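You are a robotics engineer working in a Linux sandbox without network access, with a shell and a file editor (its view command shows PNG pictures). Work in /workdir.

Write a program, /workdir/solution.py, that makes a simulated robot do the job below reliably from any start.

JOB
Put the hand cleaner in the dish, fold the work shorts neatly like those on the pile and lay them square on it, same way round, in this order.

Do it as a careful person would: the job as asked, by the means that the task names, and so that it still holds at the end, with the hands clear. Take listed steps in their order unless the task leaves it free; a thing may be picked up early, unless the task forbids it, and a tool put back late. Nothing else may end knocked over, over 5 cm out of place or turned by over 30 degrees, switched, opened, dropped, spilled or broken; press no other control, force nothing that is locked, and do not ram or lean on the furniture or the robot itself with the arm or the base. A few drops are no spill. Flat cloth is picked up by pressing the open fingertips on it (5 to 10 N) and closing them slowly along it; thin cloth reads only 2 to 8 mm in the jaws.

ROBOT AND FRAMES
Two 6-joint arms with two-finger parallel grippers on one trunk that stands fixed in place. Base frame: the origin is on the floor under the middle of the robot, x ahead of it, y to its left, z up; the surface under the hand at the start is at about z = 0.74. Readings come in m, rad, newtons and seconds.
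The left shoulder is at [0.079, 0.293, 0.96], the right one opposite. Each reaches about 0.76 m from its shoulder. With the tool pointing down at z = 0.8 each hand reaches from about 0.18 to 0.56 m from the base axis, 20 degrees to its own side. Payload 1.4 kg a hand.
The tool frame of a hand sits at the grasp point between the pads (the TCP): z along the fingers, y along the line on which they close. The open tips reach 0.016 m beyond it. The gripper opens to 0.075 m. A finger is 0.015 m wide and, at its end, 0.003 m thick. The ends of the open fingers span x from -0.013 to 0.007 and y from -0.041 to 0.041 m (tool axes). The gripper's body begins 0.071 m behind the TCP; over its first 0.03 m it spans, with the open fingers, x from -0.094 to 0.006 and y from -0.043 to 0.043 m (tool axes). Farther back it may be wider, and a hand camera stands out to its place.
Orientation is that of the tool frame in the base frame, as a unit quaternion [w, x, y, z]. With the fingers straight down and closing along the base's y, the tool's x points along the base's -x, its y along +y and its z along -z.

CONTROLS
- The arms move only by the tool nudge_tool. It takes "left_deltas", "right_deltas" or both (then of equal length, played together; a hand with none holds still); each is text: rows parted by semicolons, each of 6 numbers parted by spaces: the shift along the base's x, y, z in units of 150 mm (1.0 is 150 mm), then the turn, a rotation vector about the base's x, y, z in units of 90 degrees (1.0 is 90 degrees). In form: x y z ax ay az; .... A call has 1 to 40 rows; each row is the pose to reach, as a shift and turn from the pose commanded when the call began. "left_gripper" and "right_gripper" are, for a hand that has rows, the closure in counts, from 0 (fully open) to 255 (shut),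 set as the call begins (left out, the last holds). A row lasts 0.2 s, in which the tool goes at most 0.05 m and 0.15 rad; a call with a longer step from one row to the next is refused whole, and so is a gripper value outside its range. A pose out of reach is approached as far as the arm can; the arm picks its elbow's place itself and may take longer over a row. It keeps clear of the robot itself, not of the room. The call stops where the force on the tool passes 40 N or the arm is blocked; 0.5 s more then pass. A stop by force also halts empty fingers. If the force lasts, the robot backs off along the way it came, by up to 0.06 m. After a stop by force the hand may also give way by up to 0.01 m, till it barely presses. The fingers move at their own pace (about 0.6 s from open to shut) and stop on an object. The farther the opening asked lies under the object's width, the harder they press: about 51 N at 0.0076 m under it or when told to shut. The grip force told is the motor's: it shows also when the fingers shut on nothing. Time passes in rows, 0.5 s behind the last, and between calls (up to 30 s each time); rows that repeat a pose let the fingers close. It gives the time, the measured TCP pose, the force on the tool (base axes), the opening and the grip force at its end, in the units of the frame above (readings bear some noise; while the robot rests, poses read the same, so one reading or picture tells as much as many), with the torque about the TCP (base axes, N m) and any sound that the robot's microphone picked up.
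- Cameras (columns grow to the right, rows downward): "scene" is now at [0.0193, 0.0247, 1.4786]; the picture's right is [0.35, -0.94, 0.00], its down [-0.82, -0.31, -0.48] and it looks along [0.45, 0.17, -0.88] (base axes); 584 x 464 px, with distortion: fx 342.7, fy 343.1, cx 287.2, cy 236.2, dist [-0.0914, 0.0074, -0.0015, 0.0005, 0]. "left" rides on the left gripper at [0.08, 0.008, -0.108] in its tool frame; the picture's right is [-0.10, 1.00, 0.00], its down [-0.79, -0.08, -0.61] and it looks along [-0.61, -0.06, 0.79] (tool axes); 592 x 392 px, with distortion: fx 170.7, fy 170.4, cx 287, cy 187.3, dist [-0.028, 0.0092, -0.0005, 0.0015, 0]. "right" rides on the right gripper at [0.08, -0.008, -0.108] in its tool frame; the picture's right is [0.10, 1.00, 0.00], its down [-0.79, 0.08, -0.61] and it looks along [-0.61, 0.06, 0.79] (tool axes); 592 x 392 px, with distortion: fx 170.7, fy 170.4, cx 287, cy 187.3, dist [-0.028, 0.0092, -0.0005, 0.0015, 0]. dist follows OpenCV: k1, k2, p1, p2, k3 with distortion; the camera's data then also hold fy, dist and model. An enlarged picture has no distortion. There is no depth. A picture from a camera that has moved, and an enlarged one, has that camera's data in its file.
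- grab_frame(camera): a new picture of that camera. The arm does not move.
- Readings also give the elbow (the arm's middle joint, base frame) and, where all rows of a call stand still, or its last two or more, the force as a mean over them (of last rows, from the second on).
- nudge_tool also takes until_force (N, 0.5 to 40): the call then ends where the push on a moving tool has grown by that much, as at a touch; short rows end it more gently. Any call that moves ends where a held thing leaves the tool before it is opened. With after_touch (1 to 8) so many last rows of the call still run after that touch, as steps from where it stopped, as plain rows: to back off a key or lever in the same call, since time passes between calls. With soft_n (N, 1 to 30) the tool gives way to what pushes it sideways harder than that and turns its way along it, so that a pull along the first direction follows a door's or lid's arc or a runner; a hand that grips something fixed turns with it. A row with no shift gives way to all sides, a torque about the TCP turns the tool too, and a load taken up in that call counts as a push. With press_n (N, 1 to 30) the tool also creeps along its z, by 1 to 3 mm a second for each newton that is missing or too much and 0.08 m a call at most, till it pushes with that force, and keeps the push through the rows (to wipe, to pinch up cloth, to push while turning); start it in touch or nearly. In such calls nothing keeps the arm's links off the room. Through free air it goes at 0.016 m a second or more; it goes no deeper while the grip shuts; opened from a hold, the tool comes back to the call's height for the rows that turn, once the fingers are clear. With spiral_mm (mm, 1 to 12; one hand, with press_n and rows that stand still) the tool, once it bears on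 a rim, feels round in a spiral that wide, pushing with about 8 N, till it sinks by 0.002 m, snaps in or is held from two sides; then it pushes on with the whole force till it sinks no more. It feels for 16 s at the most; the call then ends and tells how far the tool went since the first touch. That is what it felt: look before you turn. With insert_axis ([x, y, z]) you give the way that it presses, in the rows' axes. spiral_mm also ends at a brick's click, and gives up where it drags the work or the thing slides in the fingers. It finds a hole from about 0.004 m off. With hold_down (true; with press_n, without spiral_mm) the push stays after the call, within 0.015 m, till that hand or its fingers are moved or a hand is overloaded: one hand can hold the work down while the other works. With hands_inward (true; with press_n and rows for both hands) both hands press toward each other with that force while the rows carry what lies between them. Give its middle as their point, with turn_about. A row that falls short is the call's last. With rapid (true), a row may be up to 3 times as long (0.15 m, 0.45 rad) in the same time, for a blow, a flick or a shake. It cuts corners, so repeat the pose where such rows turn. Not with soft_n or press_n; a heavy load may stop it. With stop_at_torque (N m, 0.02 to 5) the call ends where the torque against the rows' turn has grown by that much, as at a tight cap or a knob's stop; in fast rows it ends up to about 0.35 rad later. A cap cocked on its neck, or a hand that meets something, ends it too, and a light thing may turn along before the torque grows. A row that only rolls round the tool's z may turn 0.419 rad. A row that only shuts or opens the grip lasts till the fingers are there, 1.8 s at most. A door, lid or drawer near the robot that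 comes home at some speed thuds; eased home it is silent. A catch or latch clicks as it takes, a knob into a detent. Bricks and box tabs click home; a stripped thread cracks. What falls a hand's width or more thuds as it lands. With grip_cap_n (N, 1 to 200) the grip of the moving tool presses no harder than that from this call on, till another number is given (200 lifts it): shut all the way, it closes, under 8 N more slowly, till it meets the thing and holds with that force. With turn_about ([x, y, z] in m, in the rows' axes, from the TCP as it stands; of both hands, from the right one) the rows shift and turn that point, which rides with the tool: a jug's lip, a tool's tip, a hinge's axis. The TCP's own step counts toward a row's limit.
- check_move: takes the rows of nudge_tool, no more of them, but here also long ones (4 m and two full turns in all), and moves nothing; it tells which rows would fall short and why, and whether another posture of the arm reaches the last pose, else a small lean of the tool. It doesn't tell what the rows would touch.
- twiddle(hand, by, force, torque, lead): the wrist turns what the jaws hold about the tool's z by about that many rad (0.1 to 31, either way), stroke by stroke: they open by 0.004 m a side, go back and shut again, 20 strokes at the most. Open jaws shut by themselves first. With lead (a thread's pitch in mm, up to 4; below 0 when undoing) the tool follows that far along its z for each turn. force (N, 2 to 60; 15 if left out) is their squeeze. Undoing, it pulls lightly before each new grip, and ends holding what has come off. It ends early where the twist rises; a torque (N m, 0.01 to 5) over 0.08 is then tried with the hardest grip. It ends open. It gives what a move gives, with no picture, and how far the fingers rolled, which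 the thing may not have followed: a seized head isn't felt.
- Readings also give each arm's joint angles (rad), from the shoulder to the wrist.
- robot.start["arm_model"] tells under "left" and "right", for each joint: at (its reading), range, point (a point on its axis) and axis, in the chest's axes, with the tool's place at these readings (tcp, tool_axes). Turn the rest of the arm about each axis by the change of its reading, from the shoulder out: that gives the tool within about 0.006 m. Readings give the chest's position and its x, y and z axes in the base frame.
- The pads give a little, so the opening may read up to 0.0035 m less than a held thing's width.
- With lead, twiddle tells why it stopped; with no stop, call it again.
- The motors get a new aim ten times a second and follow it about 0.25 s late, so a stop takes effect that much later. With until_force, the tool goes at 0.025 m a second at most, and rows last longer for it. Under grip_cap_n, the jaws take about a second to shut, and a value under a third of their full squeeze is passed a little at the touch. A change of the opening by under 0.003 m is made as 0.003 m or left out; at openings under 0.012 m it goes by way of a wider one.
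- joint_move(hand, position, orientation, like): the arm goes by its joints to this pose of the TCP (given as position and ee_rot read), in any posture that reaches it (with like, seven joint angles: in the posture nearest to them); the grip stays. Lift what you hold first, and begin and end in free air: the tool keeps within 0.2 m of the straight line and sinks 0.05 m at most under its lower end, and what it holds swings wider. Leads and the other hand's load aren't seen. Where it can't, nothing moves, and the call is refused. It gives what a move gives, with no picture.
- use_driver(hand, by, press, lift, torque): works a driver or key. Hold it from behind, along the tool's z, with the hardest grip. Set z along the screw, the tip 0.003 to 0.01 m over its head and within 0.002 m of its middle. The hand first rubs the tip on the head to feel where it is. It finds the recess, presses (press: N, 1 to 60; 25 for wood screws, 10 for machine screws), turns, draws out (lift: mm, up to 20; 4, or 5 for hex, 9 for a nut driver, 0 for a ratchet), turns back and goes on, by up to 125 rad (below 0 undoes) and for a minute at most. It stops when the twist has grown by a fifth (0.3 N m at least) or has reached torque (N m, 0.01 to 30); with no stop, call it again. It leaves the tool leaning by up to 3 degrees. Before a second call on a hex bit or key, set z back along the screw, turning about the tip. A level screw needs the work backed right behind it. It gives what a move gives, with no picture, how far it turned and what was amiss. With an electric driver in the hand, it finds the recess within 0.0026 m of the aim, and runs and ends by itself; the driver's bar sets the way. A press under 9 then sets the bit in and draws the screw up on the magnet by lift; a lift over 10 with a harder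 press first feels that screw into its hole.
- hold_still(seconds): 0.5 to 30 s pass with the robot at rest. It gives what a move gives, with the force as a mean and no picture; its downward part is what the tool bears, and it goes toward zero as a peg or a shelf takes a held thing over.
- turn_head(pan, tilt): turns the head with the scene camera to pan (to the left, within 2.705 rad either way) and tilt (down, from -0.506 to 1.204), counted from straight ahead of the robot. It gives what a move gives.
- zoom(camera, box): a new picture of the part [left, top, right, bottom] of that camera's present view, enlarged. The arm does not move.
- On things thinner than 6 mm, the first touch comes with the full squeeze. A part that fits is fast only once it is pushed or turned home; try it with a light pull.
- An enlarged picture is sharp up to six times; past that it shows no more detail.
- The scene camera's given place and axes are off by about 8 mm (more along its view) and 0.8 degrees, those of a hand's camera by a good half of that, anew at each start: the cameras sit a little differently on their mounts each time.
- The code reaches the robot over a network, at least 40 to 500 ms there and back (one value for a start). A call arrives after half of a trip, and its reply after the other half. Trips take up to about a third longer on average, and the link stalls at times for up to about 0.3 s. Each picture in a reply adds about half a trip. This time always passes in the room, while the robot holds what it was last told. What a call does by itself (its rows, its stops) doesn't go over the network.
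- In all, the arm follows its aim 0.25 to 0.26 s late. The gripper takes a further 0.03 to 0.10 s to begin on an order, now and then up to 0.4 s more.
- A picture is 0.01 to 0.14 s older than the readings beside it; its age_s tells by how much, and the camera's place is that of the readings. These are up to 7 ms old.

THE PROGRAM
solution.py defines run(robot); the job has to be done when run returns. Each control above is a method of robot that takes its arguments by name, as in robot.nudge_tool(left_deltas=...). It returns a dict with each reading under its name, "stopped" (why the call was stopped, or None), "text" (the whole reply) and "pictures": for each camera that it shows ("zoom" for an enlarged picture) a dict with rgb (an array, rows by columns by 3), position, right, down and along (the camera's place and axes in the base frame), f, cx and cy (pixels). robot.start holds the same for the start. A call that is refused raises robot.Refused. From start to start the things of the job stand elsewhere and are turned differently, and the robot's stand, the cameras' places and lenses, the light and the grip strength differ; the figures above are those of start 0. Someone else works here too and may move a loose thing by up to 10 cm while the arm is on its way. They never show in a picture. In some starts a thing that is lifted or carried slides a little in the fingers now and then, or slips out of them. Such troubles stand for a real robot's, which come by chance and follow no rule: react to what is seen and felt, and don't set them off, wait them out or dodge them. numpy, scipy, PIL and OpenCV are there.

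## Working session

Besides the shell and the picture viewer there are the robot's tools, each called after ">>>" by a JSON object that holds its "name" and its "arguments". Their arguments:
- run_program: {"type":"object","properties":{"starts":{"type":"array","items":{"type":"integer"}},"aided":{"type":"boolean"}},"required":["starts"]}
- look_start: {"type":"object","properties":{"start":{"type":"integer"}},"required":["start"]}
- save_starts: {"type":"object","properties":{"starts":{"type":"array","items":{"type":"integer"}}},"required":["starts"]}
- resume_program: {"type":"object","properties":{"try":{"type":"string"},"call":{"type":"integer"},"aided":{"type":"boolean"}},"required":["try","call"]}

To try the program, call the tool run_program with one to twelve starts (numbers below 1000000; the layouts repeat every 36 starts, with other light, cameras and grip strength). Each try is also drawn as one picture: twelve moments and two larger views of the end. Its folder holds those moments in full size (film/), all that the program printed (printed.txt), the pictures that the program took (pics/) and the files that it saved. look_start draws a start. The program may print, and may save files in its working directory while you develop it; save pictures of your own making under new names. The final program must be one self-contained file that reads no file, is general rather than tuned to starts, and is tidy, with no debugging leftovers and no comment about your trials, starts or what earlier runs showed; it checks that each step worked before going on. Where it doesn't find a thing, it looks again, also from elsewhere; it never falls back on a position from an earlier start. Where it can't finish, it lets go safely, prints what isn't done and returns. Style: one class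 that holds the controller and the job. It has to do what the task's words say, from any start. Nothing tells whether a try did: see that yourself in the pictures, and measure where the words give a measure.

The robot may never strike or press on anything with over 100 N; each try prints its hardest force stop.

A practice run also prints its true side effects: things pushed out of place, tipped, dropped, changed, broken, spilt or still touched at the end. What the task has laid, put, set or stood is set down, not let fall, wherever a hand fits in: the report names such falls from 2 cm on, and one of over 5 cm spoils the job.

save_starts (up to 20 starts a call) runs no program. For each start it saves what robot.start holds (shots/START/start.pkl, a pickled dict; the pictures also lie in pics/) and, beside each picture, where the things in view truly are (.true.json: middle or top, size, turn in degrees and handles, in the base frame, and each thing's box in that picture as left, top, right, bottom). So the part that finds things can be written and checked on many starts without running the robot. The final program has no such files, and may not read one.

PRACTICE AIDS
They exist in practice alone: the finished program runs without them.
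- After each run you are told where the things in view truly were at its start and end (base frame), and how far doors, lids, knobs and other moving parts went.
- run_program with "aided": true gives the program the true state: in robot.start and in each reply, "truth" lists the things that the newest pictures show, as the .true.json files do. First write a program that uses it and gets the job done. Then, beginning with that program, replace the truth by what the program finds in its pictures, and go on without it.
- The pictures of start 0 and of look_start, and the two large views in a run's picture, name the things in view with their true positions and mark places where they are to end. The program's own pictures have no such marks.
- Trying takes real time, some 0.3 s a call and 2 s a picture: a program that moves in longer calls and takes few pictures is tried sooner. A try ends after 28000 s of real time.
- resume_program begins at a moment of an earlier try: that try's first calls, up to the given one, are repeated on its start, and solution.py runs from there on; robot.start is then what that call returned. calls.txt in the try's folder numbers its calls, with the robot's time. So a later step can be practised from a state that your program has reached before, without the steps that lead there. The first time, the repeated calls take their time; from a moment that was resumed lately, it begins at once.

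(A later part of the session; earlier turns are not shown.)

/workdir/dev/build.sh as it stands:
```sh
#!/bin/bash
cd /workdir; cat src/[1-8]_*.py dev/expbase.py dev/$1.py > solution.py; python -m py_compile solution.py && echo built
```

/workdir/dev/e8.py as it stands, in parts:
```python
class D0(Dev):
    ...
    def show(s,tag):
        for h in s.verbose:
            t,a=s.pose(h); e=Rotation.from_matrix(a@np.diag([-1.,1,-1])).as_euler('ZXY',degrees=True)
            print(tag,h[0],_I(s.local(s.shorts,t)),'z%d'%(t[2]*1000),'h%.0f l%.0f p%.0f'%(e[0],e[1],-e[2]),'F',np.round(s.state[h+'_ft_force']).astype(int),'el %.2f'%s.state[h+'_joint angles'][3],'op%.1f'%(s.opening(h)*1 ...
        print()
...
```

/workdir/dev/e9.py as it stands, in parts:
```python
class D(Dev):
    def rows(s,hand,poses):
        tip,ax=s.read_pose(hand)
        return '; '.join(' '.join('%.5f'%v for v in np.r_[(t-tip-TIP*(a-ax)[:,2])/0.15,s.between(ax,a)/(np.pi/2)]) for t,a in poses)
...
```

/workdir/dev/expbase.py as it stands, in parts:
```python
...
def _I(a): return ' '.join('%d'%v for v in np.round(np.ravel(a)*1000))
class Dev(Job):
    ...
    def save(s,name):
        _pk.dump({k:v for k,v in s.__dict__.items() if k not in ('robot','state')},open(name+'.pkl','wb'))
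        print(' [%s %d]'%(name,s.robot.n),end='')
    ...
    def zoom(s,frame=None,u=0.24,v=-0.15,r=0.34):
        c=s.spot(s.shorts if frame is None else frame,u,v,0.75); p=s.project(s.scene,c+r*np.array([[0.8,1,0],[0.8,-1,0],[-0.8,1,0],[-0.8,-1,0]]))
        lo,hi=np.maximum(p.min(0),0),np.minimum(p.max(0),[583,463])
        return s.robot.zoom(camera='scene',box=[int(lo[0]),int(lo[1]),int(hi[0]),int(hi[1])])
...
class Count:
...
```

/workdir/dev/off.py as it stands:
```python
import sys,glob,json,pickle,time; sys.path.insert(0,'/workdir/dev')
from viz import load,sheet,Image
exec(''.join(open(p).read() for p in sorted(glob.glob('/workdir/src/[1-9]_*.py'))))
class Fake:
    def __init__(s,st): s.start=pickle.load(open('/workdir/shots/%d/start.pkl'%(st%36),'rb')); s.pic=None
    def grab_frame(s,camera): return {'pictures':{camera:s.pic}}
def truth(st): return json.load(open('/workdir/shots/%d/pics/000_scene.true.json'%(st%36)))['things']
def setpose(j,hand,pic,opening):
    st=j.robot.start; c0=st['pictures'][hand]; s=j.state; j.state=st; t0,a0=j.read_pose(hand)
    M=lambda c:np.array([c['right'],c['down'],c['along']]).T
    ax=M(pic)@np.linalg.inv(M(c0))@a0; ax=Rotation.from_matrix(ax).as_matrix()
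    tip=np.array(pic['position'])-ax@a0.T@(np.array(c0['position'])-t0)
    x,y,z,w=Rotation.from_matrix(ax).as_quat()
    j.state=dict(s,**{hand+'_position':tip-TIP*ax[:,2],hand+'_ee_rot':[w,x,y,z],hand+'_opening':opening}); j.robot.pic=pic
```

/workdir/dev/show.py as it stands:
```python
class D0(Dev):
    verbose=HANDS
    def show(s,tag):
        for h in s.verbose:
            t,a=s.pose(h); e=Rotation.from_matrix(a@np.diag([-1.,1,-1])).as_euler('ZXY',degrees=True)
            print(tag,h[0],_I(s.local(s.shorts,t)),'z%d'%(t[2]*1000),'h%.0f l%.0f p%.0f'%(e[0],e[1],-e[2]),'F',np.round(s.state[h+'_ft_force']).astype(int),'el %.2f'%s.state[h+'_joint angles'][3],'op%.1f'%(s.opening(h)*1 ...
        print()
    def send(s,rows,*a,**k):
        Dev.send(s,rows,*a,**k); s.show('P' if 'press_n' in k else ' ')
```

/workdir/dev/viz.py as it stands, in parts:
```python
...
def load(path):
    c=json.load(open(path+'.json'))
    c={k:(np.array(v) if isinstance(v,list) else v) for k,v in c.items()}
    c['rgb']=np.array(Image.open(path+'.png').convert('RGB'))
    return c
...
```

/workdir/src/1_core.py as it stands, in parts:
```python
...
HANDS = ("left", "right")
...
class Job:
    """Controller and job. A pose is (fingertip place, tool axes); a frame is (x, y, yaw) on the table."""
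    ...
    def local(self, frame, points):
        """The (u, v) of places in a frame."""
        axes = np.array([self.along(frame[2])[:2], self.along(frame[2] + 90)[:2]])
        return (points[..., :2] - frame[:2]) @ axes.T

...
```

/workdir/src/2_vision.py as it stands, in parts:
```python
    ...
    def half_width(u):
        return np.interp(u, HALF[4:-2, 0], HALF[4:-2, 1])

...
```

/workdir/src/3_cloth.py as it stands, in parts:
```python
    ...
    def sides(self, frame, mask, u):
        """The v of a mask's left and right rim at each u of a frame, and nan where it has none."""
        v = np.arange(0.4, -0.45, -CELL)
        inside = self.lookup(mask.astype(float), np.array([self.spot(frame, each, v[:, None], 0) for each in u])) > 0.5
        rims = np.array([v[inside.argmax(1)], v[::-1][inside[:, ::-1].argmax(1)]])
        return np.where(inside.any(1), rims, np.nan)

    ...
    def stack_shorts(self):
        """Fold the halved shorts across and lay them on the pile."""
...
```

>>> {"name": "run_program", "arguments": {"starts": [5,10,20,29,4,28], "aided": true}}

```text
start 5: the program ran to its end; ended at 136 s after 93 calls; force stops 0; side effects: none; picture: runs/040_start5/film.png
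truly, at the start (base frame, m): hand cleaner middle [0.306, -0.27, 0.798], turned -90.0 degrees; dish top [0.568, -0.177, 0.744], turned -89.0 degrees; blue work shorts middle [0.46, 0.252, 0.743], its own corners (two of the hem, then the upper outer ends) [[0.182, 0.534, 0.747], [0.267, -0.095, 0.746], [0.726, 0.088, 0.747], [0.673, 0.477, 0.751]], the middle of its top edge [0.7, 0.284, 0.742], 100% lying open; folded blue shorts middle [0.31, -0.314, 0.764], turned -89.0 degrees; folded blue shorts middle [0.29, -0.317, 0.748], turned -92.0 degrees; dish middle [0.568, -0.177, 0.75], turned -89.0 degrees
truly, at the end (base frame, m): hand cleaner middle [0.566, -0.177, 0.77], turned -31.0 degrees; dish top [0.568, -0.177, 0.744], turned -89.0 degrees; blue work shorts middle [0.284, -0.296, 0.781], its own corners (two of the hem, then the upper outer ends) [[0.335, -0.465, 0.773], [0.38, -0.453, 0.772], [0.44, -0.337, 0.776], [0.439, -0.339, 0.794]], the middle of its top edge [0.427, -0.149, 0.788], 33% lying open; folded blue shorts middle [0.309, -0.314, 0.764], turned -89.0 degrees; folded blue shorts middle [0.29, -0.317, 0.748], turned -92.0 degrees; dish middle [0.568, -0.177, 0.75], turned -89.0 degrees
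layout 5 jar True; [jar 26] new0; pinch 3.6; rims 0 -190 u96;
 HALF hem 27 -16 waist 8 3 top 0.766 slid -6 0 1.4 seen yaw err -0.6; crease 9; [half 53] new0; pinch 8.1 8.4; [held 63] [draped 73] band 291 6 at 62 -40 58 -263 z 800 797 Fy -2 -1; band 279 0 at 42 -39 32 -258 z 799 797 Fy 8 0; band 271 -8 at 32 -39 23 -259 z 798 797 Fy 0 1; [square 83] RESULT hems 161 -309 / 207 -298 waists 268 -185 / 269 -183 neck 259 5 top 0.811
 [end 89]Done.

start 10: the program ran to its end; ended at 157 s after 96 calls; force stops 0; side effects: none; picture: runs/040_start10/film.png
truly, at the start (base frame, m): hand cleaner middle [0.42, -0.219, 0.798], turned -90.0 degrees; dish top [0.686, -0.098, 0.744], turned -111.0 degrees; blue work shorts middle [0.514, 0.341, 0.743], its own corners (two of the hem, then the upper outer ends) [[0.253, 0.639, 0.746], [0.301, 0.007, 0.746], [0.77, 0.162, 0.747], [0.739, 0.553, 0.751]], the middle of its top edge [0.755, 0.359, 0.742], 100% lying open; folded blue shorts middle [0.423, -0.263, 0.764], turned -89.0 degrees; folded blue shorts middle [0.404, -0.266, 0.748], turned -92.0 degrees; dish middle [0.686, -0.098, 0.75], turned -111.0 degrees
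truly, at the end (base frame, m): hand cleaner middle [0.691, -0.096, 0.77], turned -85.0 degrees; dish top [0.686, -0.098, 0.744], turned -111.0 degrees; blue work shorts middle [0.397, -0.246, 0.781], its own corners (two of the hem, then the upper outer ends) [[0.419, -0.422, 0.742], [0.455, -0.43, 0.768], [0.56, -0.302, 0.775], [0.543, -0.303, 0.79]], the middle of its top edge [0.556, -0.113, 0.79], 32% lying open; folded blue shorts middle [0.416, -0.253, 0.764], turned -94.0 degrees; folded blue shorts middle [0.396, -0.248, 0.748], turned -97.0 degrees; dish middle [0.686, -0.098, 0.75], turned -111.0 degrees
layout 10 jar True; [jar 26] new7; pinch 3.6; rims 23 -186 u96; rims 8 -190 u70; rims -2 -190 u63;
 HALF hem 13 -10 waist -2 3 top 0.767 slid -19 -3 1.7 seen yaw err -1.6; crease 6; [half 58] new2; pinch 9.2 8.0; [held 67] [draped 77] ! 80 stopped in row 1 (left hand): the arm was blocked; the commanded pose is now the measured one
 band 296 -28 at 60 -76 50 -282 z 807 788 Fy 0 0; band 273 -14 at 30 -53 33 -279 z 802 793 Fy -10 10; [square 86] RESULT hems 132 -317 / 168 -326 waists 258 -200 / 275 -199 neck 275 -10 top 0.812
 [end 92]Done.

start 20: the program ran to its end; ended at 153 s after 90 calls; force stops 0; side effects: none; picture: runs/040_start20/film.png
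truly, at the start (base frame, m): hand cleaner middle [0.306, -0.284, 0.798], turned -89.0 degrees; dish top [0.612, -0.126, 0.744], turned -100.0 degrees; blue work shorts middle [0.418, 0.24, 0.743], its own corners (two of the hem, then the upper outer ends) [[0.164, 0.544, 0.746], [0.197, -0.089, 0.746], [0.67, 0.054, 0.747], [0.649, 0.447, 0.751]], the middle of its top edge [0.66, 0.252, 0.742], 100% lying open; folded blue shorts middle [0.311, -0.328, 0.764], turned -88.0 degrees; folded blue shorts middle [0.291, -0.331, 0.748], turned -91.0 degrees; dish middle [0.612, -0.126, 0.75], turned -100.0 degrees
truly, at the end (base frame, m): hand cleaner middle [0.611, -0.13, 0.77], turned -21.0 degrees; dish top [0.612, -0.126, 0.744], turned -101.0 degrees; blue work shorts middle [0.284, -0.309, 0.782], its own corners (two of the hem, then the upper outer ends) [[0.276, -0.451, 0.773], [0.33, -0.499, 0.769], [0.443, -0.35, 0.775], [0.437, -0.364, 0.788]], the middle of its top edge [0.441, -0.169, 0.786], 31% lying open; folded blue shorts middle [0.31, -0.328, 0.764], turned -88.0 degrees; folded blue shorts middle [0.291, -0.331, 0.748], turned -91.0 degrees; dish middle [0.612, -0.126, 0.75], turned -101.0 degrees
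layout 20 jar True; [jar 25] new0; pinch 3.7; rims 14 -187 u98; rims 0 -190 u76;
 HALF hem 20 66 waist -3 -7 top 0.778 slid -8 3 1.2 seen yaw err -1.3; crease -5; [half 53] new0; pinch 8.3 7.9; [held 61] [draped 71] band 295 -24 at 60 -58 59 -241 z 798 798 Fy -9 3; ! 79 left hand out of reach, approached as far as the arm can: row 1 (row 1: the arm would meet the robot's body; short by 0.
 band 270 -6 at 36 -47 38 -233 z 797 798 Fy -6 2; [square 80] RESULT hems 100 -280 / 152 -330 waists 264 -198 / 270 -185 neck 274 -4 top 0.83
 [end 86]Done.

start 29: the program ran to its end; ended at 160 s after 109 calls; force stops 0; side effects: none; picture: runs/040_start29/film.png
truly, at the start (base frame, m): hand cleaner middle [0.314, -0.305, 0.798], turned -86.0 degrees; dish top [0.666, -0.213, 0.744], turned -82.0 degrees; blue work shorts middle [0.418, 0.19, 0.743], its own corners (two of the hem, then the upper outer ends) [[0.164, 0.494, 0.746], [0.197, -0.139, 0.746], [0.67, 0.004, 0.747], [0.649, 0.397, 0.751]], the middle of its top edge [0.66, 0.202, 0.742], 100% lying open; folded blue shorts middle [0.321, -0.348, 0.764], turned -84.0 degrees; folded blue shorts middle [0.303, -0.349, 0.748], turned -87.0 degrees; dish middle [0.666, -0.213, 0.75], turned -82.0 degrees
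truly, at the end (base frame, m): hand cleaner middle [0.667, -0.215, 0.77], turned -26.0 degrees; dish top [0.666, -0.213, 0.744], turned -82.0 degrees; blue work shorts middle [0.29, -0.328, 0.781], its own corners (two of the hem, then the upper outer ends) [[0.321, -0.462, 0.774], [0.378, -0.496, 0.773], [0.444, -0.377, 0.775], [0.442, -0.38, 0.79]], the middle of its top edge [0.441, -0.188, 0.786], 32% lying open; folded blue shorts middle [0.321, -0.348, 0.764], turned -84.0 degrees; folded blue shorts middle [0.303, -0.349, 0.748], turned -87.0 degrees
layout 29 jar True; [jar 29] new0; pinch 3.8; rims -3 -189 u95; ! 51 left hand out of reach, approached as far as the arm can: row 2 (row 2: the arm would meet the robot's body; short by 0.
 ! 52 left hand out of reach, approached as far as the arm can: row 1 (row 1: the arm would meet the robot's body; short by 0.
 ! 53 left hand out of reach, approached as far as the arm can: row 1 (row 1: the arm would meet the robot's body; short by 0.
 ! 55 left hand out of reach, approached as far as the arm can: row 1 (row 1: the arm would meet the robot's body; short by 0.
 ! 56 left hand out of reach, approached as far as the arm can: row 1 (row 1: the arm would meet the robot's body; short by 0.
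 ! 57 left hand out of reach, approached as far as the arm can: row 1 (row 1: the arm would meet the robot's body; short by 0.
 ! 58 left hand out of reach, approached as far as the arm can: row 1 (row 1: the arm would meet the robot's body; short by 0.
 ! 59 left hand out of reach, approached as far as the arm can: row 1 (row 1: the arm would meet the robot's body; short by 0.
 ! 60 left hand out of reach, approached as far as the arm can: row 1 (row 1: the arm would meet the robot's body; short by 0.

 HALF hem 54 101 waist 2 8 top 0.772 slid -4 2 1.0 seen yaw err -1.3; crease -8; [half 63] new0; pinch 8.3 6.4; [held 74] [draped 84] band 299 -8 at 60 -48 58 -245 z 798 796 Fy -2 1; band 279 -2 at 36 -42 32 -239 z 798 797 Fy -10 3; ! 93 left hand out of reach, approached as far as the arm can: row 1 (row 1: the arm would meet the robot's body; short by 0.
 band 278 -2 at 36 -42 30 -239 z 798 796 Fy -8 2; ! 95 left hand out of reach, approached as far as the arm can: row 1 (row 1: the arm would meet the robot's body; short by 0.
 ! 96 left hand out of reach, approached as far as the arm can: row 1 (row 1: the arm would meet the robot's body; short by 0.
 band 275 -11 at 34 -42 16 -237 z 798 797 Fy -7 3; ! 98 left hand out of reach, approached as far as the arm can: row 1 (row 1: the arm would meet the robot's body; short by 0.
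 ! 99 left hand out of reach, approached as far as the arm can: row 1 (row 1: the arm would meet the robot's body; short by 0.
 [square 99] ! 100 left hand out of reach, approached as far as the arm can: row 1 (row 1: the arm would meet the robot's body; short by 0.
 RESULT hems 127 -271 / 180 -311 waists 256 -202 / 258 -200 neck 275 -11 top 0.814
 [end 105]Done.

start 4: the program ran to its end; ended at 175 s after 102 calls; force stops 0; side effects: none; picture: runs/040_start4/film.png
truly, at the start (base frame, m): hand cleaner middle [0.424, -0.208, 0.798], turned -90.0 degrees; dish top [0.695, -0.129, 0.744], turned -79.0 degrees; blue work shorts middle [0.515, 0.355, 0.743], its own corners (two of the hem, then the upper outer ends) [[0.259, 0.657, 0.746], [0.297, 0.024, 0.746], [0.768, 0.171, 0.747], [0.744, 0.563, 0.751]], the middle of its top edge [0.757, 0.369, 0.742], 100% lying open; folded blue shorts middle [0.428, -0.252, 0.764], turned -89.0 degrees; folded blue shorts middle [0.409, -0.255, 0.748], turned -92.0 degrees; dish middle [0.695, -0.129, 0.75], turned -79.0 degrees
truly, at the end (base frame, m): hand cleaner middle [0.692, -0.127, 0.77], turned -88.0 degrees; dish top [0.695, -0.129, 0.744], turned -79.0 degrees; blue work shorts middle [0.401, -0.223, 0.781], its own corners (two of the hem, then the upper outer ends) [[0.403, -0.353, 0.773], [0.458, -0.399, 0.763], [0.552, -0.297, 0.775], [0.543, -0.287, 0.791]], the middle of its top edge [0.563, -0.1, 0.783], 31% lying open; folded blue shorts middle [0.414, -0.232, 0.764], turned -98.0 degrees; folded blue shorts middle [0.397, -0.224, 0.748], turned -100.0 degrees; dish middle [0.695, -0.129, 0.75], turned -79.0 degrees
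layout 4 jar True; [jar 30] new8; pinch 3.7; rims 22 -189 u96; rims 1 -190 u68;
 HALF hem 10 0 waist 1 10 top 0.768 slid -9 0 1.2 seen yaw err -0.4; crease 1; [half 60] new0; pinch 9.3 7.0; [held 72] ! 79 stopped in row 2 (right hand): the arm was blocked; the commanded pose is now the measured one
 [draped 82] band 298 -32 at 58 -61 56 -304 z 799 795 Fy -12 11; band 274 -15 at 31 -46 37 -292 z 797 794 Fy -18 15; [square 92] RESULT hems 112 -259 / 166 -306 waists 253 -195 / 262 -205 neck 277 -8 top 0.804
 [end 98]Done.

start 28: the program ran to its end; ended at 150 s after 139 calls; force stops 0; side effects: work shorts is still touched; picture: runs/040_start28/film.png
truly, at the start (base frame, m): hand cleaner middle [0.365, -0.35, 0.798], turned -90.0 degrees; blue work shorts middle [0.468, 0.14, 0.743], its own corners (two of the hem, then the upper outer ends) [[0.214, 0.444, 0.746], [0.247, -0.189, 0.746], [0.72, -0.046, 0.747], [0.699, 0.347, 0.751]], the middle of its top edge [0.71, 0.152, 0.742], 100% lying open; folded blue shorts middle [0.369, -0.394, 0.764], turned -89.0 degrees; folded blue shorts middle [0.349, -0.397, 0.748], turned -91.0 degrees; dish middle [0.629, -0.354, 0.75], turned -67.0 degrees
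truly, at the end (base frame, m): hand cleaner middle [0.632, -0.357, 0.77], turned -60.0 degrees; dish top [0.629, -0.354, 0.744], turned -67.0 degrees; blue work shorts middle [0.476, 0.012, 0.748], its own corners (two of the hem, then the upper outer ends) [[0.324, -0.056, 0.769], [0.245, -0.187, 0.742], [0.712, -0.038, 0.745], [0.707, -0.012, 0.756]], the middle of its top edge [0.699, 0.16, 0.745], 52% lying open; folded blue shorts middle [0.349, -0.397, 0.748], turned -91.0 degrees; folded blue shorts middle [0.369, -0.394, 0.764], turned -89.0 degrees; dish middle [0.629, -0.354, 0.75], turned -67.0 degrees
t by 0.
 ! 112 left hand out of reach, approached as far as the arm can: row 1 (row 1: the arm would meet the robot's body; short by 0.
 ! 113 left hand out of reach, approached as far as the arm can: row 1 (row 1: the arm would meet the robot's body; short by 0.
 ! 114 left hand out of reach, approached as far as the arm can: row 1 (row 1: the arm would meet the robot's body; short by 0.
 ! 115 left hand out of reach, approached as far as the arm can: row 1 (row 1: the arm would meet the robot's body; short by 0.
 ! 116 left hand out of reach, approached as far as the arm can: row 1 (row 1: the arm would meet the robot's body; short by 0.
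 ! 117 left hand out of reach, approached as far as the arm can: row 1 (row 1: the arm would meet the robot's body; short by 0.
 ! 119 left hand out of reach, approached as far as the arm can: row 1 (row 1: the arm would meet the robot's body; short by 0.
 ! 120 left hand out of reach, approached as far as the arm can: row 1 (row 1: the arm would meet the robot's body; short by 0.
 ! 121 left hand out of reach, approached as far as the arm can: row 1 (row 1: the arm would meet the robot's body; short by 0.
 ! 122 left hand out of reach, approached as far as the arm can: row 1 (row 1: the arm would meet the robot's body; short by 0.
 ! 123 left hand out of reach, approached as far as the arm can: row 1 (row 1: the arm would meet the robot's body; short by 0.
 ! 124 left hand out of reach, approached as far as the arm can: row 1 (row 1: the arm would meet the robot's body; short by 0.

 HALF hem 89 125 waist -3 26 top 0.806 slid -6 2 1.0 seen yaw err -0.3; crease 0; [half 133]Not done: folding the shorts lengthwise; folding the shorts across and laying them on the pile
 ! 134 left hand out of reach, approached as far as the arm can: row 1 (row 1: the arm would meet the robot's body; short by 0.
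 ! 135 left hand out of reach, approached as far as the arm can: row 1 (row 1: the arm would meet the robot's body; short by 0.
 ! 136 left hand out of reach, approached as far as the arm can: row 1 (row 1: the arm would meet the robot's body; short by 0.
 ! 137 left hand out of reach, approached as far as the arm can: row 1 (row 1: the arm would meet the robot's body; short by 0.
 ! 138 left hand out of reach, approached as far as the arm can: row 1 (row 1: the arm would meet the robot's body; short by 0.
 ! 139 left hand out of reach, approached as far as the arm can: row 1 (row 1: the arm would meet the robot's body; short by 0.
```

```bash
cd /workdir; ls runs/040_start4/film; python - <<'E'
from PIL import Image
import numpy as np,glob
fs=sorted(glob.glob('runs/040_start4/film/*.png'))[8:10]+sorted(glob.glob('runs/040_start4/pics/*scene.png'))[-2:]+sorted(glob.glob('runs/040_start10/pics/*scene.png'))[-2:]
W=Image.new('RGB',(1800,1000))
for k,f in enumerate(fs):
    a=Image.open(f).convert('RGB'); a=a.crop((224,40,584,340)).resize((600,500),Image.BICUBIC); W.paste(a,(600*(k%3),500*(k//3)))
W=Image.fromarray((255*(np.array(W)/255.)**0.5).astype('uint8')); W.save('pics/a.png')
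E
sed -n '72,93p' runs/040_start4/calls.txt | tr '\n' ';'
```

```text
00_0s.png
01_15s.png
02_32s.png
03_43s.png
04_63s.png
05_78s.png
06_85s.png
07_98s.png
08_111s.png
09_133s.png
10_152s.png
11_175s.png
72 125.9 s nudge_tool;73 128.4 s nudge_tool;74 130.3 s nudge_tool;75 132.9 s nudge_tool;76 135.6 s nudge_tool;77 137.3 s nudge_tool;78 138.3 s nudge_tool;79 140.3 s nudge_tool;80 142.1 s nudge_tool;81 144.2 s nudge_tool;82 146.1 s nudge_tool;83 147.9 s nudge_tool;84 149.2 s nudge_tool;85 150.2 s nudge_tool;86 151.2 s nudge_tool;87 151.5 s grab_frame;88 153.1 s nudge_tool;89 154.1 s nudge_tool;90 155.1 s nudge_tool;91 156.1 s nudge_tool;92 156.4 s grab_frame;93 157.6 s nudge_tool;
```

View /workdir/pics/a.png

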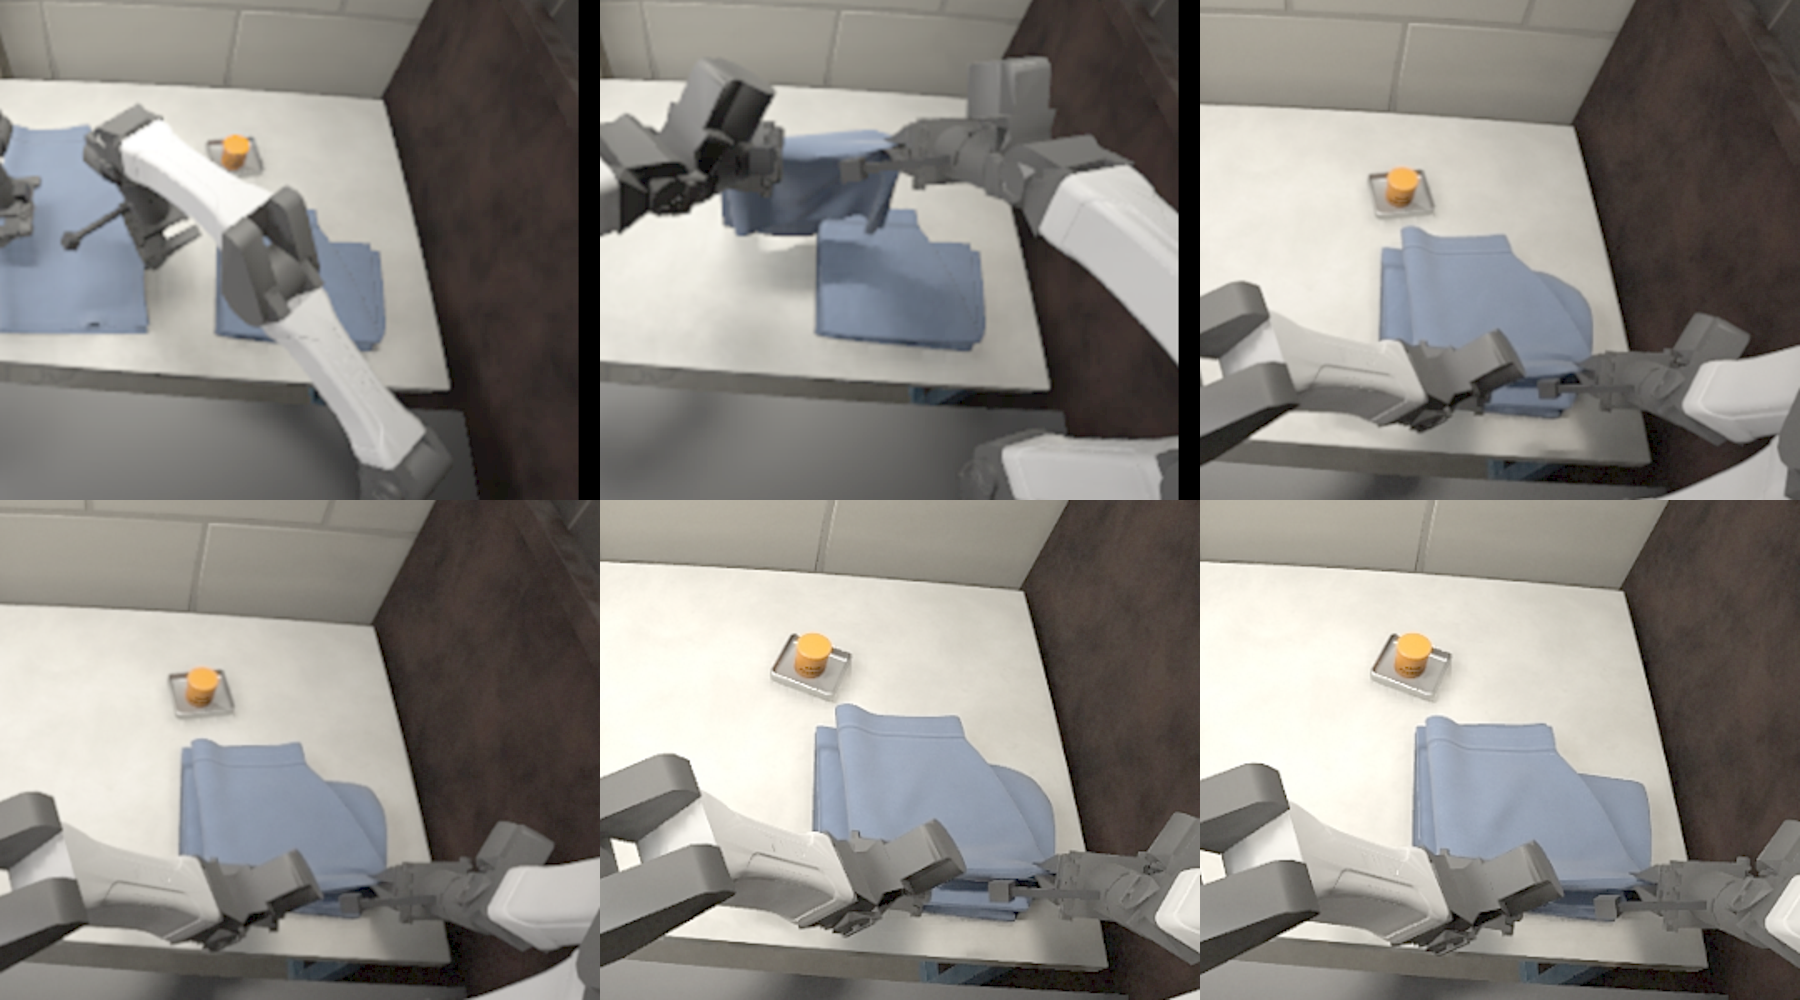

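```bash
cd /workdir; cat dev/show.py | sed 's/s.local(s.shorts,t)/s.local(s.pile,t)/' > dev/e8.py; cat >> dev/e8.py <<'E'
class D(D0):
    def take_fold(s): return True
    def span(s,*a):
        g=D0.span(s,*a); print('goal',[_I(s.local(s.pile,t))+' %d'%(t[2]*1000) for t,_ in g.values()],end=''); return g
    def side(s): pass
def run(robot):
    s=D(Count(robot),load='/workdir/runs/040_start4/held.pkl'); print(s.grips,s.crease,s.shift,[Rotation.from_matrix(s.skew[h]).as_rotvec()*57.3 for h in HANDS]); s.stack_shorts()
E
dev/build.sh e8; python - <<'E'
import pickle
for s in (4,10,5,20,29):
    d=pickle.load(open('/workdir/runs/040_start%d/held.pkl'%s,'rb')); print(s,d['grips'],d['crease'],d['pile'],d['pf'],d['shift'])
E
```

```text
built
4 {'left': array([ 0.20321445, -0.03901678]), 'right': array([ 0.12759   , -0.32185241])} 0.0013409090909087418 [ 0.28341768 -0.08861496  1.26327173] [ 0.28626369 -0.09644995  1.        ] {'left': array([-0.00511395,  0.00857528,  0.00797861]), 'right': array([-0.00530235,  0.00144497, -0.00456772])}
10 {'left': array([ 0.20482401, -0.03437059]), 'right': array([ 0.135942  , -0.30866967])} 0.005522727272726924 [ 0.28356418 -0.11933405  0.64534558] [ 0.28126369 -0.10744995  1.        ] {'left': array([ 0.00402879, -0.01477357,  0.00150885]), 'right': array([-0.00134193, -0.01814529,  0.00015169])}
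5 {'left': array([ 0.20341397, -0.03038159]), 'right': array([ 0.20352399, -0.25132593])} 0.009454545454545115 [ 0.17856695 -0.15003035  0.94237407] [ 0.16826369 -0.15844995  1.        ] {'left': array([0.00762191, 0.00832901, 0.00803355]), 'right': array([ 0.00651809,  0.00569538, -0.00151742])}
20 {'left': array([ 0.20498321, -0.04572563]), 'right': array([ 0.20527042, -0.25772257])} -0.005022727272727631 [ 0.16518197 -0.17983506  0.74660182] [ 0.16657055 -0.17494728  2.        ] {'left': array([ 0.00437593, -0.00447145,  0.00109232]), 'right': array([-0.00195636, -0.00409317,  0.00336489])}
29 {'left': array([ 0.20246408, -0.04644914]), 'right': array([ 0.20371563, -0.25835315])} -0.008090909090909452 [ 0.15975894 -0.20520206  5.1520817 ] [ 0.16624596 -0.205395    6.        ] {'left': array([-0.00499289,  0.00359349,  0.00056955]), 'right': array([-0.00765821, -0.00295027,  0.00028668])}
```

>>> {"name": "resume_program", "arguments": {"try": "040_start4", "call": 72, "aided": true}}

```text
start 4: the program ran to its end; ended at 168 s after 26 calls; force stops 0; side effects: none; picture: runs/041_start4/film.png
truly, at the start (base frame, m): hand cleaner middle [0.424, -0.208, 0.798], turned -90.0 degrees; dish top [0.695, -0.129, 0.744], turned -79.0 degrees; blue work shorts middle [0.515, 0.355, 0.743], its own corners (two of the hem, then the upper outer ends) [[0.259, 0.657, 0.746], [0.297, 0.024, 0.746], [0.768, 0.171, 0.747], [0.744, 0.563, 0.751]], the middle of its top edge [0.757, 0.369, 0.742], 100% lying open; folded blue shorts middle [0.428, -0.252, 0.764], turned -89.0 degrees; folded blue shorts middle [0.409, -0.255, 0.748], turned -92.0 degrees; dish middle [0.695, -0.129, 0.75], turned -79.0 degrees
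truly, at the end (base frame, m): hand cleaner middle [0.692, -0.127, 0.77], turned -88.0 degrees; dish top [0.695, -0.129, 0.744], turned -79.0 degrees; blue work shorts middle [0.396, -0.216, 0.781], its own corners (two of the hem, then the upper outer ends) [[0.423, -0.346, 0.773], [0.443, -0.395, 0.772], [0.547, -0.294, 0.775], [0.538, -0.283, 0.791]], the middle of its top edge [0.562, -0.097, 0.781], 31% lying open; folded blue shorts middle [0.411, -0.228, 0.764], turned -99.0 degrees
['210 -53 950', '210 -310 950']  l 209 -65 z950 h-87 l56 p26 F [ 3 -6 -3] el 1.21 op8.3 |   r 213 -298 z949 h-88 l56 p-2 F [2 5 0] el 2.20 op6.5 | 
goal ['140 -53 878', '140 -310 878']  l 143 -63 z892 h-88 l36 p25 F [-1 -2 -3] el 1.22 op8.3 |   r 139 -301 z882 h-88 l36 p3 F [0 8 1] el 2.28 op6.5 | 
goal ['90 -53 825', '90 -310 825']  l 93 -67 z838 h-90 l17 p24 F [-2 -4 -2] el 1.11 op7.9 |   r 87 -308 z825 h-87 l16 p8 F [-4 10  2] el 2.24 op6.3 | 
 [draped 10]goal ['58 -53 797', '58 -310 797']  l 65 -67 z800 h-83 l33 p28 F [  5 -14  -2] el 1.54 op8.1 |   r 61 -307 z793 h-90 l34 p8 F [ 0 10  6] el 2.72 op6.5 | 
goal ['58 -53 797', '58 -310 797']  l 58 -63 z801 h-86 l35 p26 F [  4 -15  -2] el 1.58 op8.3 |   r 58 -305 z794 h-89 l35 p8 F [ 4 10  0] el 2.74 op6.5 | 
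goal ['58 -53 797', '58 -310 797']  l 59 -62 z800 h-87 l36 p25 F [  6 -17  -2] el 1.58 op8.3 |   r 57 -305 z794 h-89 l35 p9 F [ 1 11 -1] el 2.75 op6.5 | 
goal ['58 -53 797', '58 -310 797']  l 59 -60 z800 h-88 l36 p24 F [  3 -12  -2] el 1.57 op8.3 |   r 56 -304 z794 h-89 l35 p8 F [-1 13  1] el 2.75 op6.5 | 
 band 298 -34 at 59 -60 56 -304 z 800 794 Fy -12 13;goal ['31 -41 797', '42 -297 797']  l 37 -50 z795 h-86 l33 p24 F [  5 -16  -2] el 1.63 op8.3 |   r 40 -296 z794 h-87 l33 p7 F [ 2 12  1] el 2.76 op6.5 | 
goal ['31 -41 797', '42 -297 797']  l 30 -48 z795 h-85 l32 p24 F [  5 -17  -3] el 1.64 op8.3 |   r 37 -294 z794 h-87 l32 p7 F [ 0 13  0] el 2.76 op6.5 | 
goal ['31 -41 797', '42 -297 797']  l 31 -47 z795 h-86 l32 p24 F [  5 -20  -3] el 1.65 op8.3 |   r 37 -293 z794 h-86 l32 p7 F [-1 13  3] el 2.76 op6.5 | 
goal ['31 -41 797', '42 -297 797']  l 29 -44 z795 h-86 l33 p23 F [  8 -22  -4] el 1.66 op8.1 |   r 38 -293 z794 h-86 l32 p7 F [-5 16  4] el 2.76 op6.5 | 
 band 274 -14 at 29 -44 38 -293 z 796 794 Fy -22 15; [square 20]  l 28 -43 z793 h-86 l33 p23 F [  5 -17  -1] el 1.66 op8.3 |   r 38 -291 z790 h-86 l33 p6 F [-7 18 12] el 2.76 op6.5 | 
  l 35 27 z787 h-91 l36 p5 F [ 1 -6  5] el 1.68 op27.8 |   r 58 -376 z810 h-85 l35 p26 F [-1  2  1] el 2.72 op28.5 | 
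  l 30 81 z832 h-96 l30 p-7 F [-1  1 -3] el 1.67 op28.2 |   r 75 -365 z885 h-85 l36 p27 F [-3  1 -2] el 2.56 op28.5 | 
  l 103 184 z950 h-50 l0 p20 F [ 1 -1 -3] el 1.55 op28.2 |   r 138 -336 z967 h-46 l0 p11 F [-9  2 -6] el 1.17 op28.5 | 
  l 128 433 z1201 h8 l-0 p70 F [ 0 -1 -2] el 1.72 op28.2 |   r 110 -261 z1189 h-8 l-1 p68 F [ 0  1 -4] el 1.64 op28.5 | 
 RESULT hems 132 -252 / 152 -301 waists 248 -191 / 257 -202 neck 276 -5 top 0.805
 [end 26]
```

```bash
cd /workdir; cat dev/show.py > dev/e8.py; cat >> dev/e8.py <<'E'
class D(D0):
    verbose=['right']
    def send(s,rows,*a,**k):
        if 'right' in rows: print('goal',_I(s.local(s.shorts,rows['right'][-1][0]+s.shift['right'])),len(rows['right']),end='')
        D0.send(s,rows,*a,**k); print('     ',s.state['right_joint angles'])
def run(robot):
    s=D(Count(robot),load='/workdir/runs/040_start4/half.pkl'); s.take_fold()
E
dev/build.sh e8; tail -c 3000 runs/040_start28/printed.txt >/dev/null; head -c 900 runs/040_start28/printed.txt
```

```text
built
layout 28 jar True; [jar 26] new0; pinch 3.5; ! 47 left hand out of reach, approached as far as the arm can: row 5 (row 5: the arm would meet the robot's body; short by 0.
 ! 48 left hand out of reach, approached as far as the arm can: row 2 (row 2: the arm would meet the robot's body; short by 0.
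 ! 49 left hand out of reach, approached as far as the arm can: row 1 (row 1: the arm would meet the robot's body; short by 0.
 ! 50 left hand out of reach, approached as far as the arm can: row 1 (row 1: the arm would meet the robot's body; short by 0.
 ! 51 left hand out of reach, approached as far as the arm can: row 1 (row 1: the arm would meet the robot's body; short by 0.
 ! 52 left hand out of reach, approached as far as the arm can: row 1 (row 1: the arm would meet the robot's body; short by 0.
 ! 53 left hand out of reach, approached as far as the arm can: row 1 (row 1: the arm would m
```

>>> {"name": "resume_program", "arguments": {"try": "040_start4", "call": 60}}

```text
start 4: the program ran to its end; ended at 122 s after 11 calls; force stops 0; side effects: work shorts is still touched; picture: runs/042_start4/film.png
truly, at the start (base frame, m): hand cleaner middle [0.424, -0.208, 0.798], turned -90.0 degrees; dish top [0.695, -0.129, 0.744], turned -79.0 degrees; blue work shorts middle [0.515, 0.355, 0.743], its own corners (two of the hem, then the upper outer ends) [[0.259, 0.657, 0.746], [0.297, 0.024, 0.746], [0.768, 0.171, 0.747], [0.744, 0.563, 0.751]], the middle of its top edge [0.757, 0.369, 0.742], 100% lying open; folded blue shorts middle [0.428, -0.252, 0.764], turned -89.0 degrees; folded blue shorts middle [0.409, -0.255, 0.748], turned -92.0 degrees; dish middle [0.695, -0.129, 0.75], turned -79.0 degrees
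truly, at the end (base frame, m): hand cleaner middle [0.692, -0.127, 0.77], turned -88.0 degrees; dish top [0.695, -0.129, 0.744], turned -79.0 degrees; blue work shorts middle [0.519, 0.231, 0.749], its own corners (two of the hem, then the upper outer ends) [[0.365, 0.039, 0.756], [0.352, 0.043, 0.742], [0.744, 0.205, 0.744], [0.742, 0.215, 0.757]], the middle of its top edge [0.703, 0.396, 0.75], 43% lying open; dish middle [0.695, -0.129, 0.75], turned -79.0 degrees; folded blue shorts middle [0.409, -0.255, 0.748], turned -92.0 degrees; folded blue shorts middle [0.429, -0.252, 0.764], turned -89.0 degrees
goal 135 -315 24  r 142 -312 z845 h-71 l-2 p7 F [-11  -9  -2] el 0.65 op75.0 | 
      [0.703, 1.07, 0.0, 0.651, 1.463, 1.648, 1.977]
 new0;goal 127 -322 5  r 129 -320 z798 h-68 l-4 p17 F [-4 -4  1] el 0.66 op75.0 | 
      [0.763, 1.159, 0.0, 0.661, 1.464, 1.801, 1.981]
  r 129 -320 z798 h-68 l-4 p17 F [-5 -6  0] el 0.66 op75.0 | 
      [0.763, 1.159, 0.0, 0.661, 1.464, 1.801, 1.981]
  r 129 -320 z798 h-68 l-4 p17 F [-6 -6  0] el 0.66 op75.0 | 
      [0.763, 1.159, 0.0, 0.661, 1.464, 1.801, 1.981]
  r 129 -320 z798 h-68 l-4 p17 F [-5 -6 -1] el 0.66 op75.0 | 
      [0.763, 1.159, 0.0, 0.661, 1.464, 1.801, 1.981]
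goal 204 -259 20  r 195 -261 z747 h-73 l2 p-18 F [-5 -4  4] el 0.69 op75.0 | 
      [0.6, 1.307, 0.0, 0.693, 0.983, 1.257, 1.934]
goal 195 -261 3P r 197 -258 z746 h-73 l2 p-19 F [2 2 5] el 0.68 op75.0 | 
      [0.597, 1.323, 0.0, 0.675, 0.972, 1.237, 1.934]
goal 197 -258 2P r 211 -242 z745 h-73 l6 p-23 F [-7 -5 11] el 0.64 op6.7 | 
      [0.599, 1.361, 0.0, 0.637, 0.894, 1.199, 1.939]
goal 211 -242 2  r 209 -245 z748 h-75 l5 p-23 F [0 1 5] el 0.72 op6.7 | 
      [0.595, 1.318, 0.0, 0.721, 0.846, 1.194, 1.965]
 pinch 8.3 6.7;goal 209 -245 2  r 201 -256 z749 h-75 l3 p-21 F [0 1 0] el 0.73 op6.7 | 
      [0.597, 1.295, 0.0, 0.73, 0.92, 1.227, 1.965]
 [held 11]
```

```bash
cd /workdir/dev; cat > t15.py <<'E'
from off import *
for r in ('036','040'):
  for st in (5,10,4,20,29,28):
    j=Job(Fake(st)); j.__dict__.update(pickle.load(open('/workdir/runs/%s_start%d/jar.pkl'%(r,st),'rb')))
    print(r,st,j.half_width(0.07).round(3),j.sides(j.shorts,j.shorts_mask,[0.03,0.07,0.11])[0].round(3),(j.shorts-j.tf).round(3))
E
python t15.py; cd ..; python - <<'E'
from PIL import Image
import numpy as np,glob
W=Image.new('RGB',(1800,1000))
for k,s in enumerate((5,20,29)):
    fs=sorted(glob.glob('runs/040_start%d/pics/*left.png'%s)); f=fs[3]; print(fs)
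    a=Image.open(f).convert('RGB'); W.paste(a,(600*(k%3),0))
    f=sorted(glob.glob('runs/040_start%d/pics/*zoom.png'%s))[0]; a=Image.open(f).convert('RGB'); a.thumbnail((600,500)); W.paste(a,(600*(k%3),400))
W=Image.fromarray((255*(np.array(W)/255.)**0.7).astype('uint8')).crop((0,0,1800,870)); W.save('pics/a.png')
E
```

```text
036 5 0.311 [0.314 0.31  0.306] [0.005 0.007 0.795]
036 10 0.311 [0.314 0.31  0.308] [ 0.002 -0.012  0.052]
036 4 0.311 [0.314 0.31  0.306] [-0.009  0.009  0.861]
036 20 0.311 [0.314 0.31  0.306] [-0.001 -0.008 -0.07 ]
036 29 0.311 [0.314 0.312 0.308] [-0.004 -0.    -0.325]
036 28 0.311 [0.314 0.31  0.306] [-0.009 -0.002  0.706]
040 5 0.311 [0.314 0.31  0.306] [0.006 0.007 0.795]
040 10 0.311 [0.314 0.31  0.306] [ 0.003 -0.012  0.095]
040 4 0.311 [0.314 0.308 0.306] [-0.008  0.008  0.834]
040 20 0.311 [0.312 0.31  0.306] [-0.002 -0.007 -0.069]
040 29 0.311 [0.314 0.312 0.308] [-0.004  0.    -0.31 ]
040 28 0.311 [0.314 0.31  0.306] [-0.009 -0.002  0.701]
['runs/040_start5/pics/000_left.png', 'runs/040_start5/pics/033_left.png', 'runs/040_start5/pics/037_left.png', 'runs/040_start5/pics/044_left.png', 'runs/040_start5/pics/108_left.png']
['runs/040_start20/pics/000_left.png', 'runs/040_start20/pics/033_left.png', 'runs/040_start20/pics/037_left.png', 'runs/040_start20/pics/044_left.png', 'runs/040_start20/pics/106_left.png']
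['runs/040_start29/pics/000_left.png', 'runs/040_start29/pics/038_left.png', 'runs/040_start29/pics/042_left.png', 'runs/040_start29/pics/049_left.png', 'runs/040_start29/pics/128_left.png']
```

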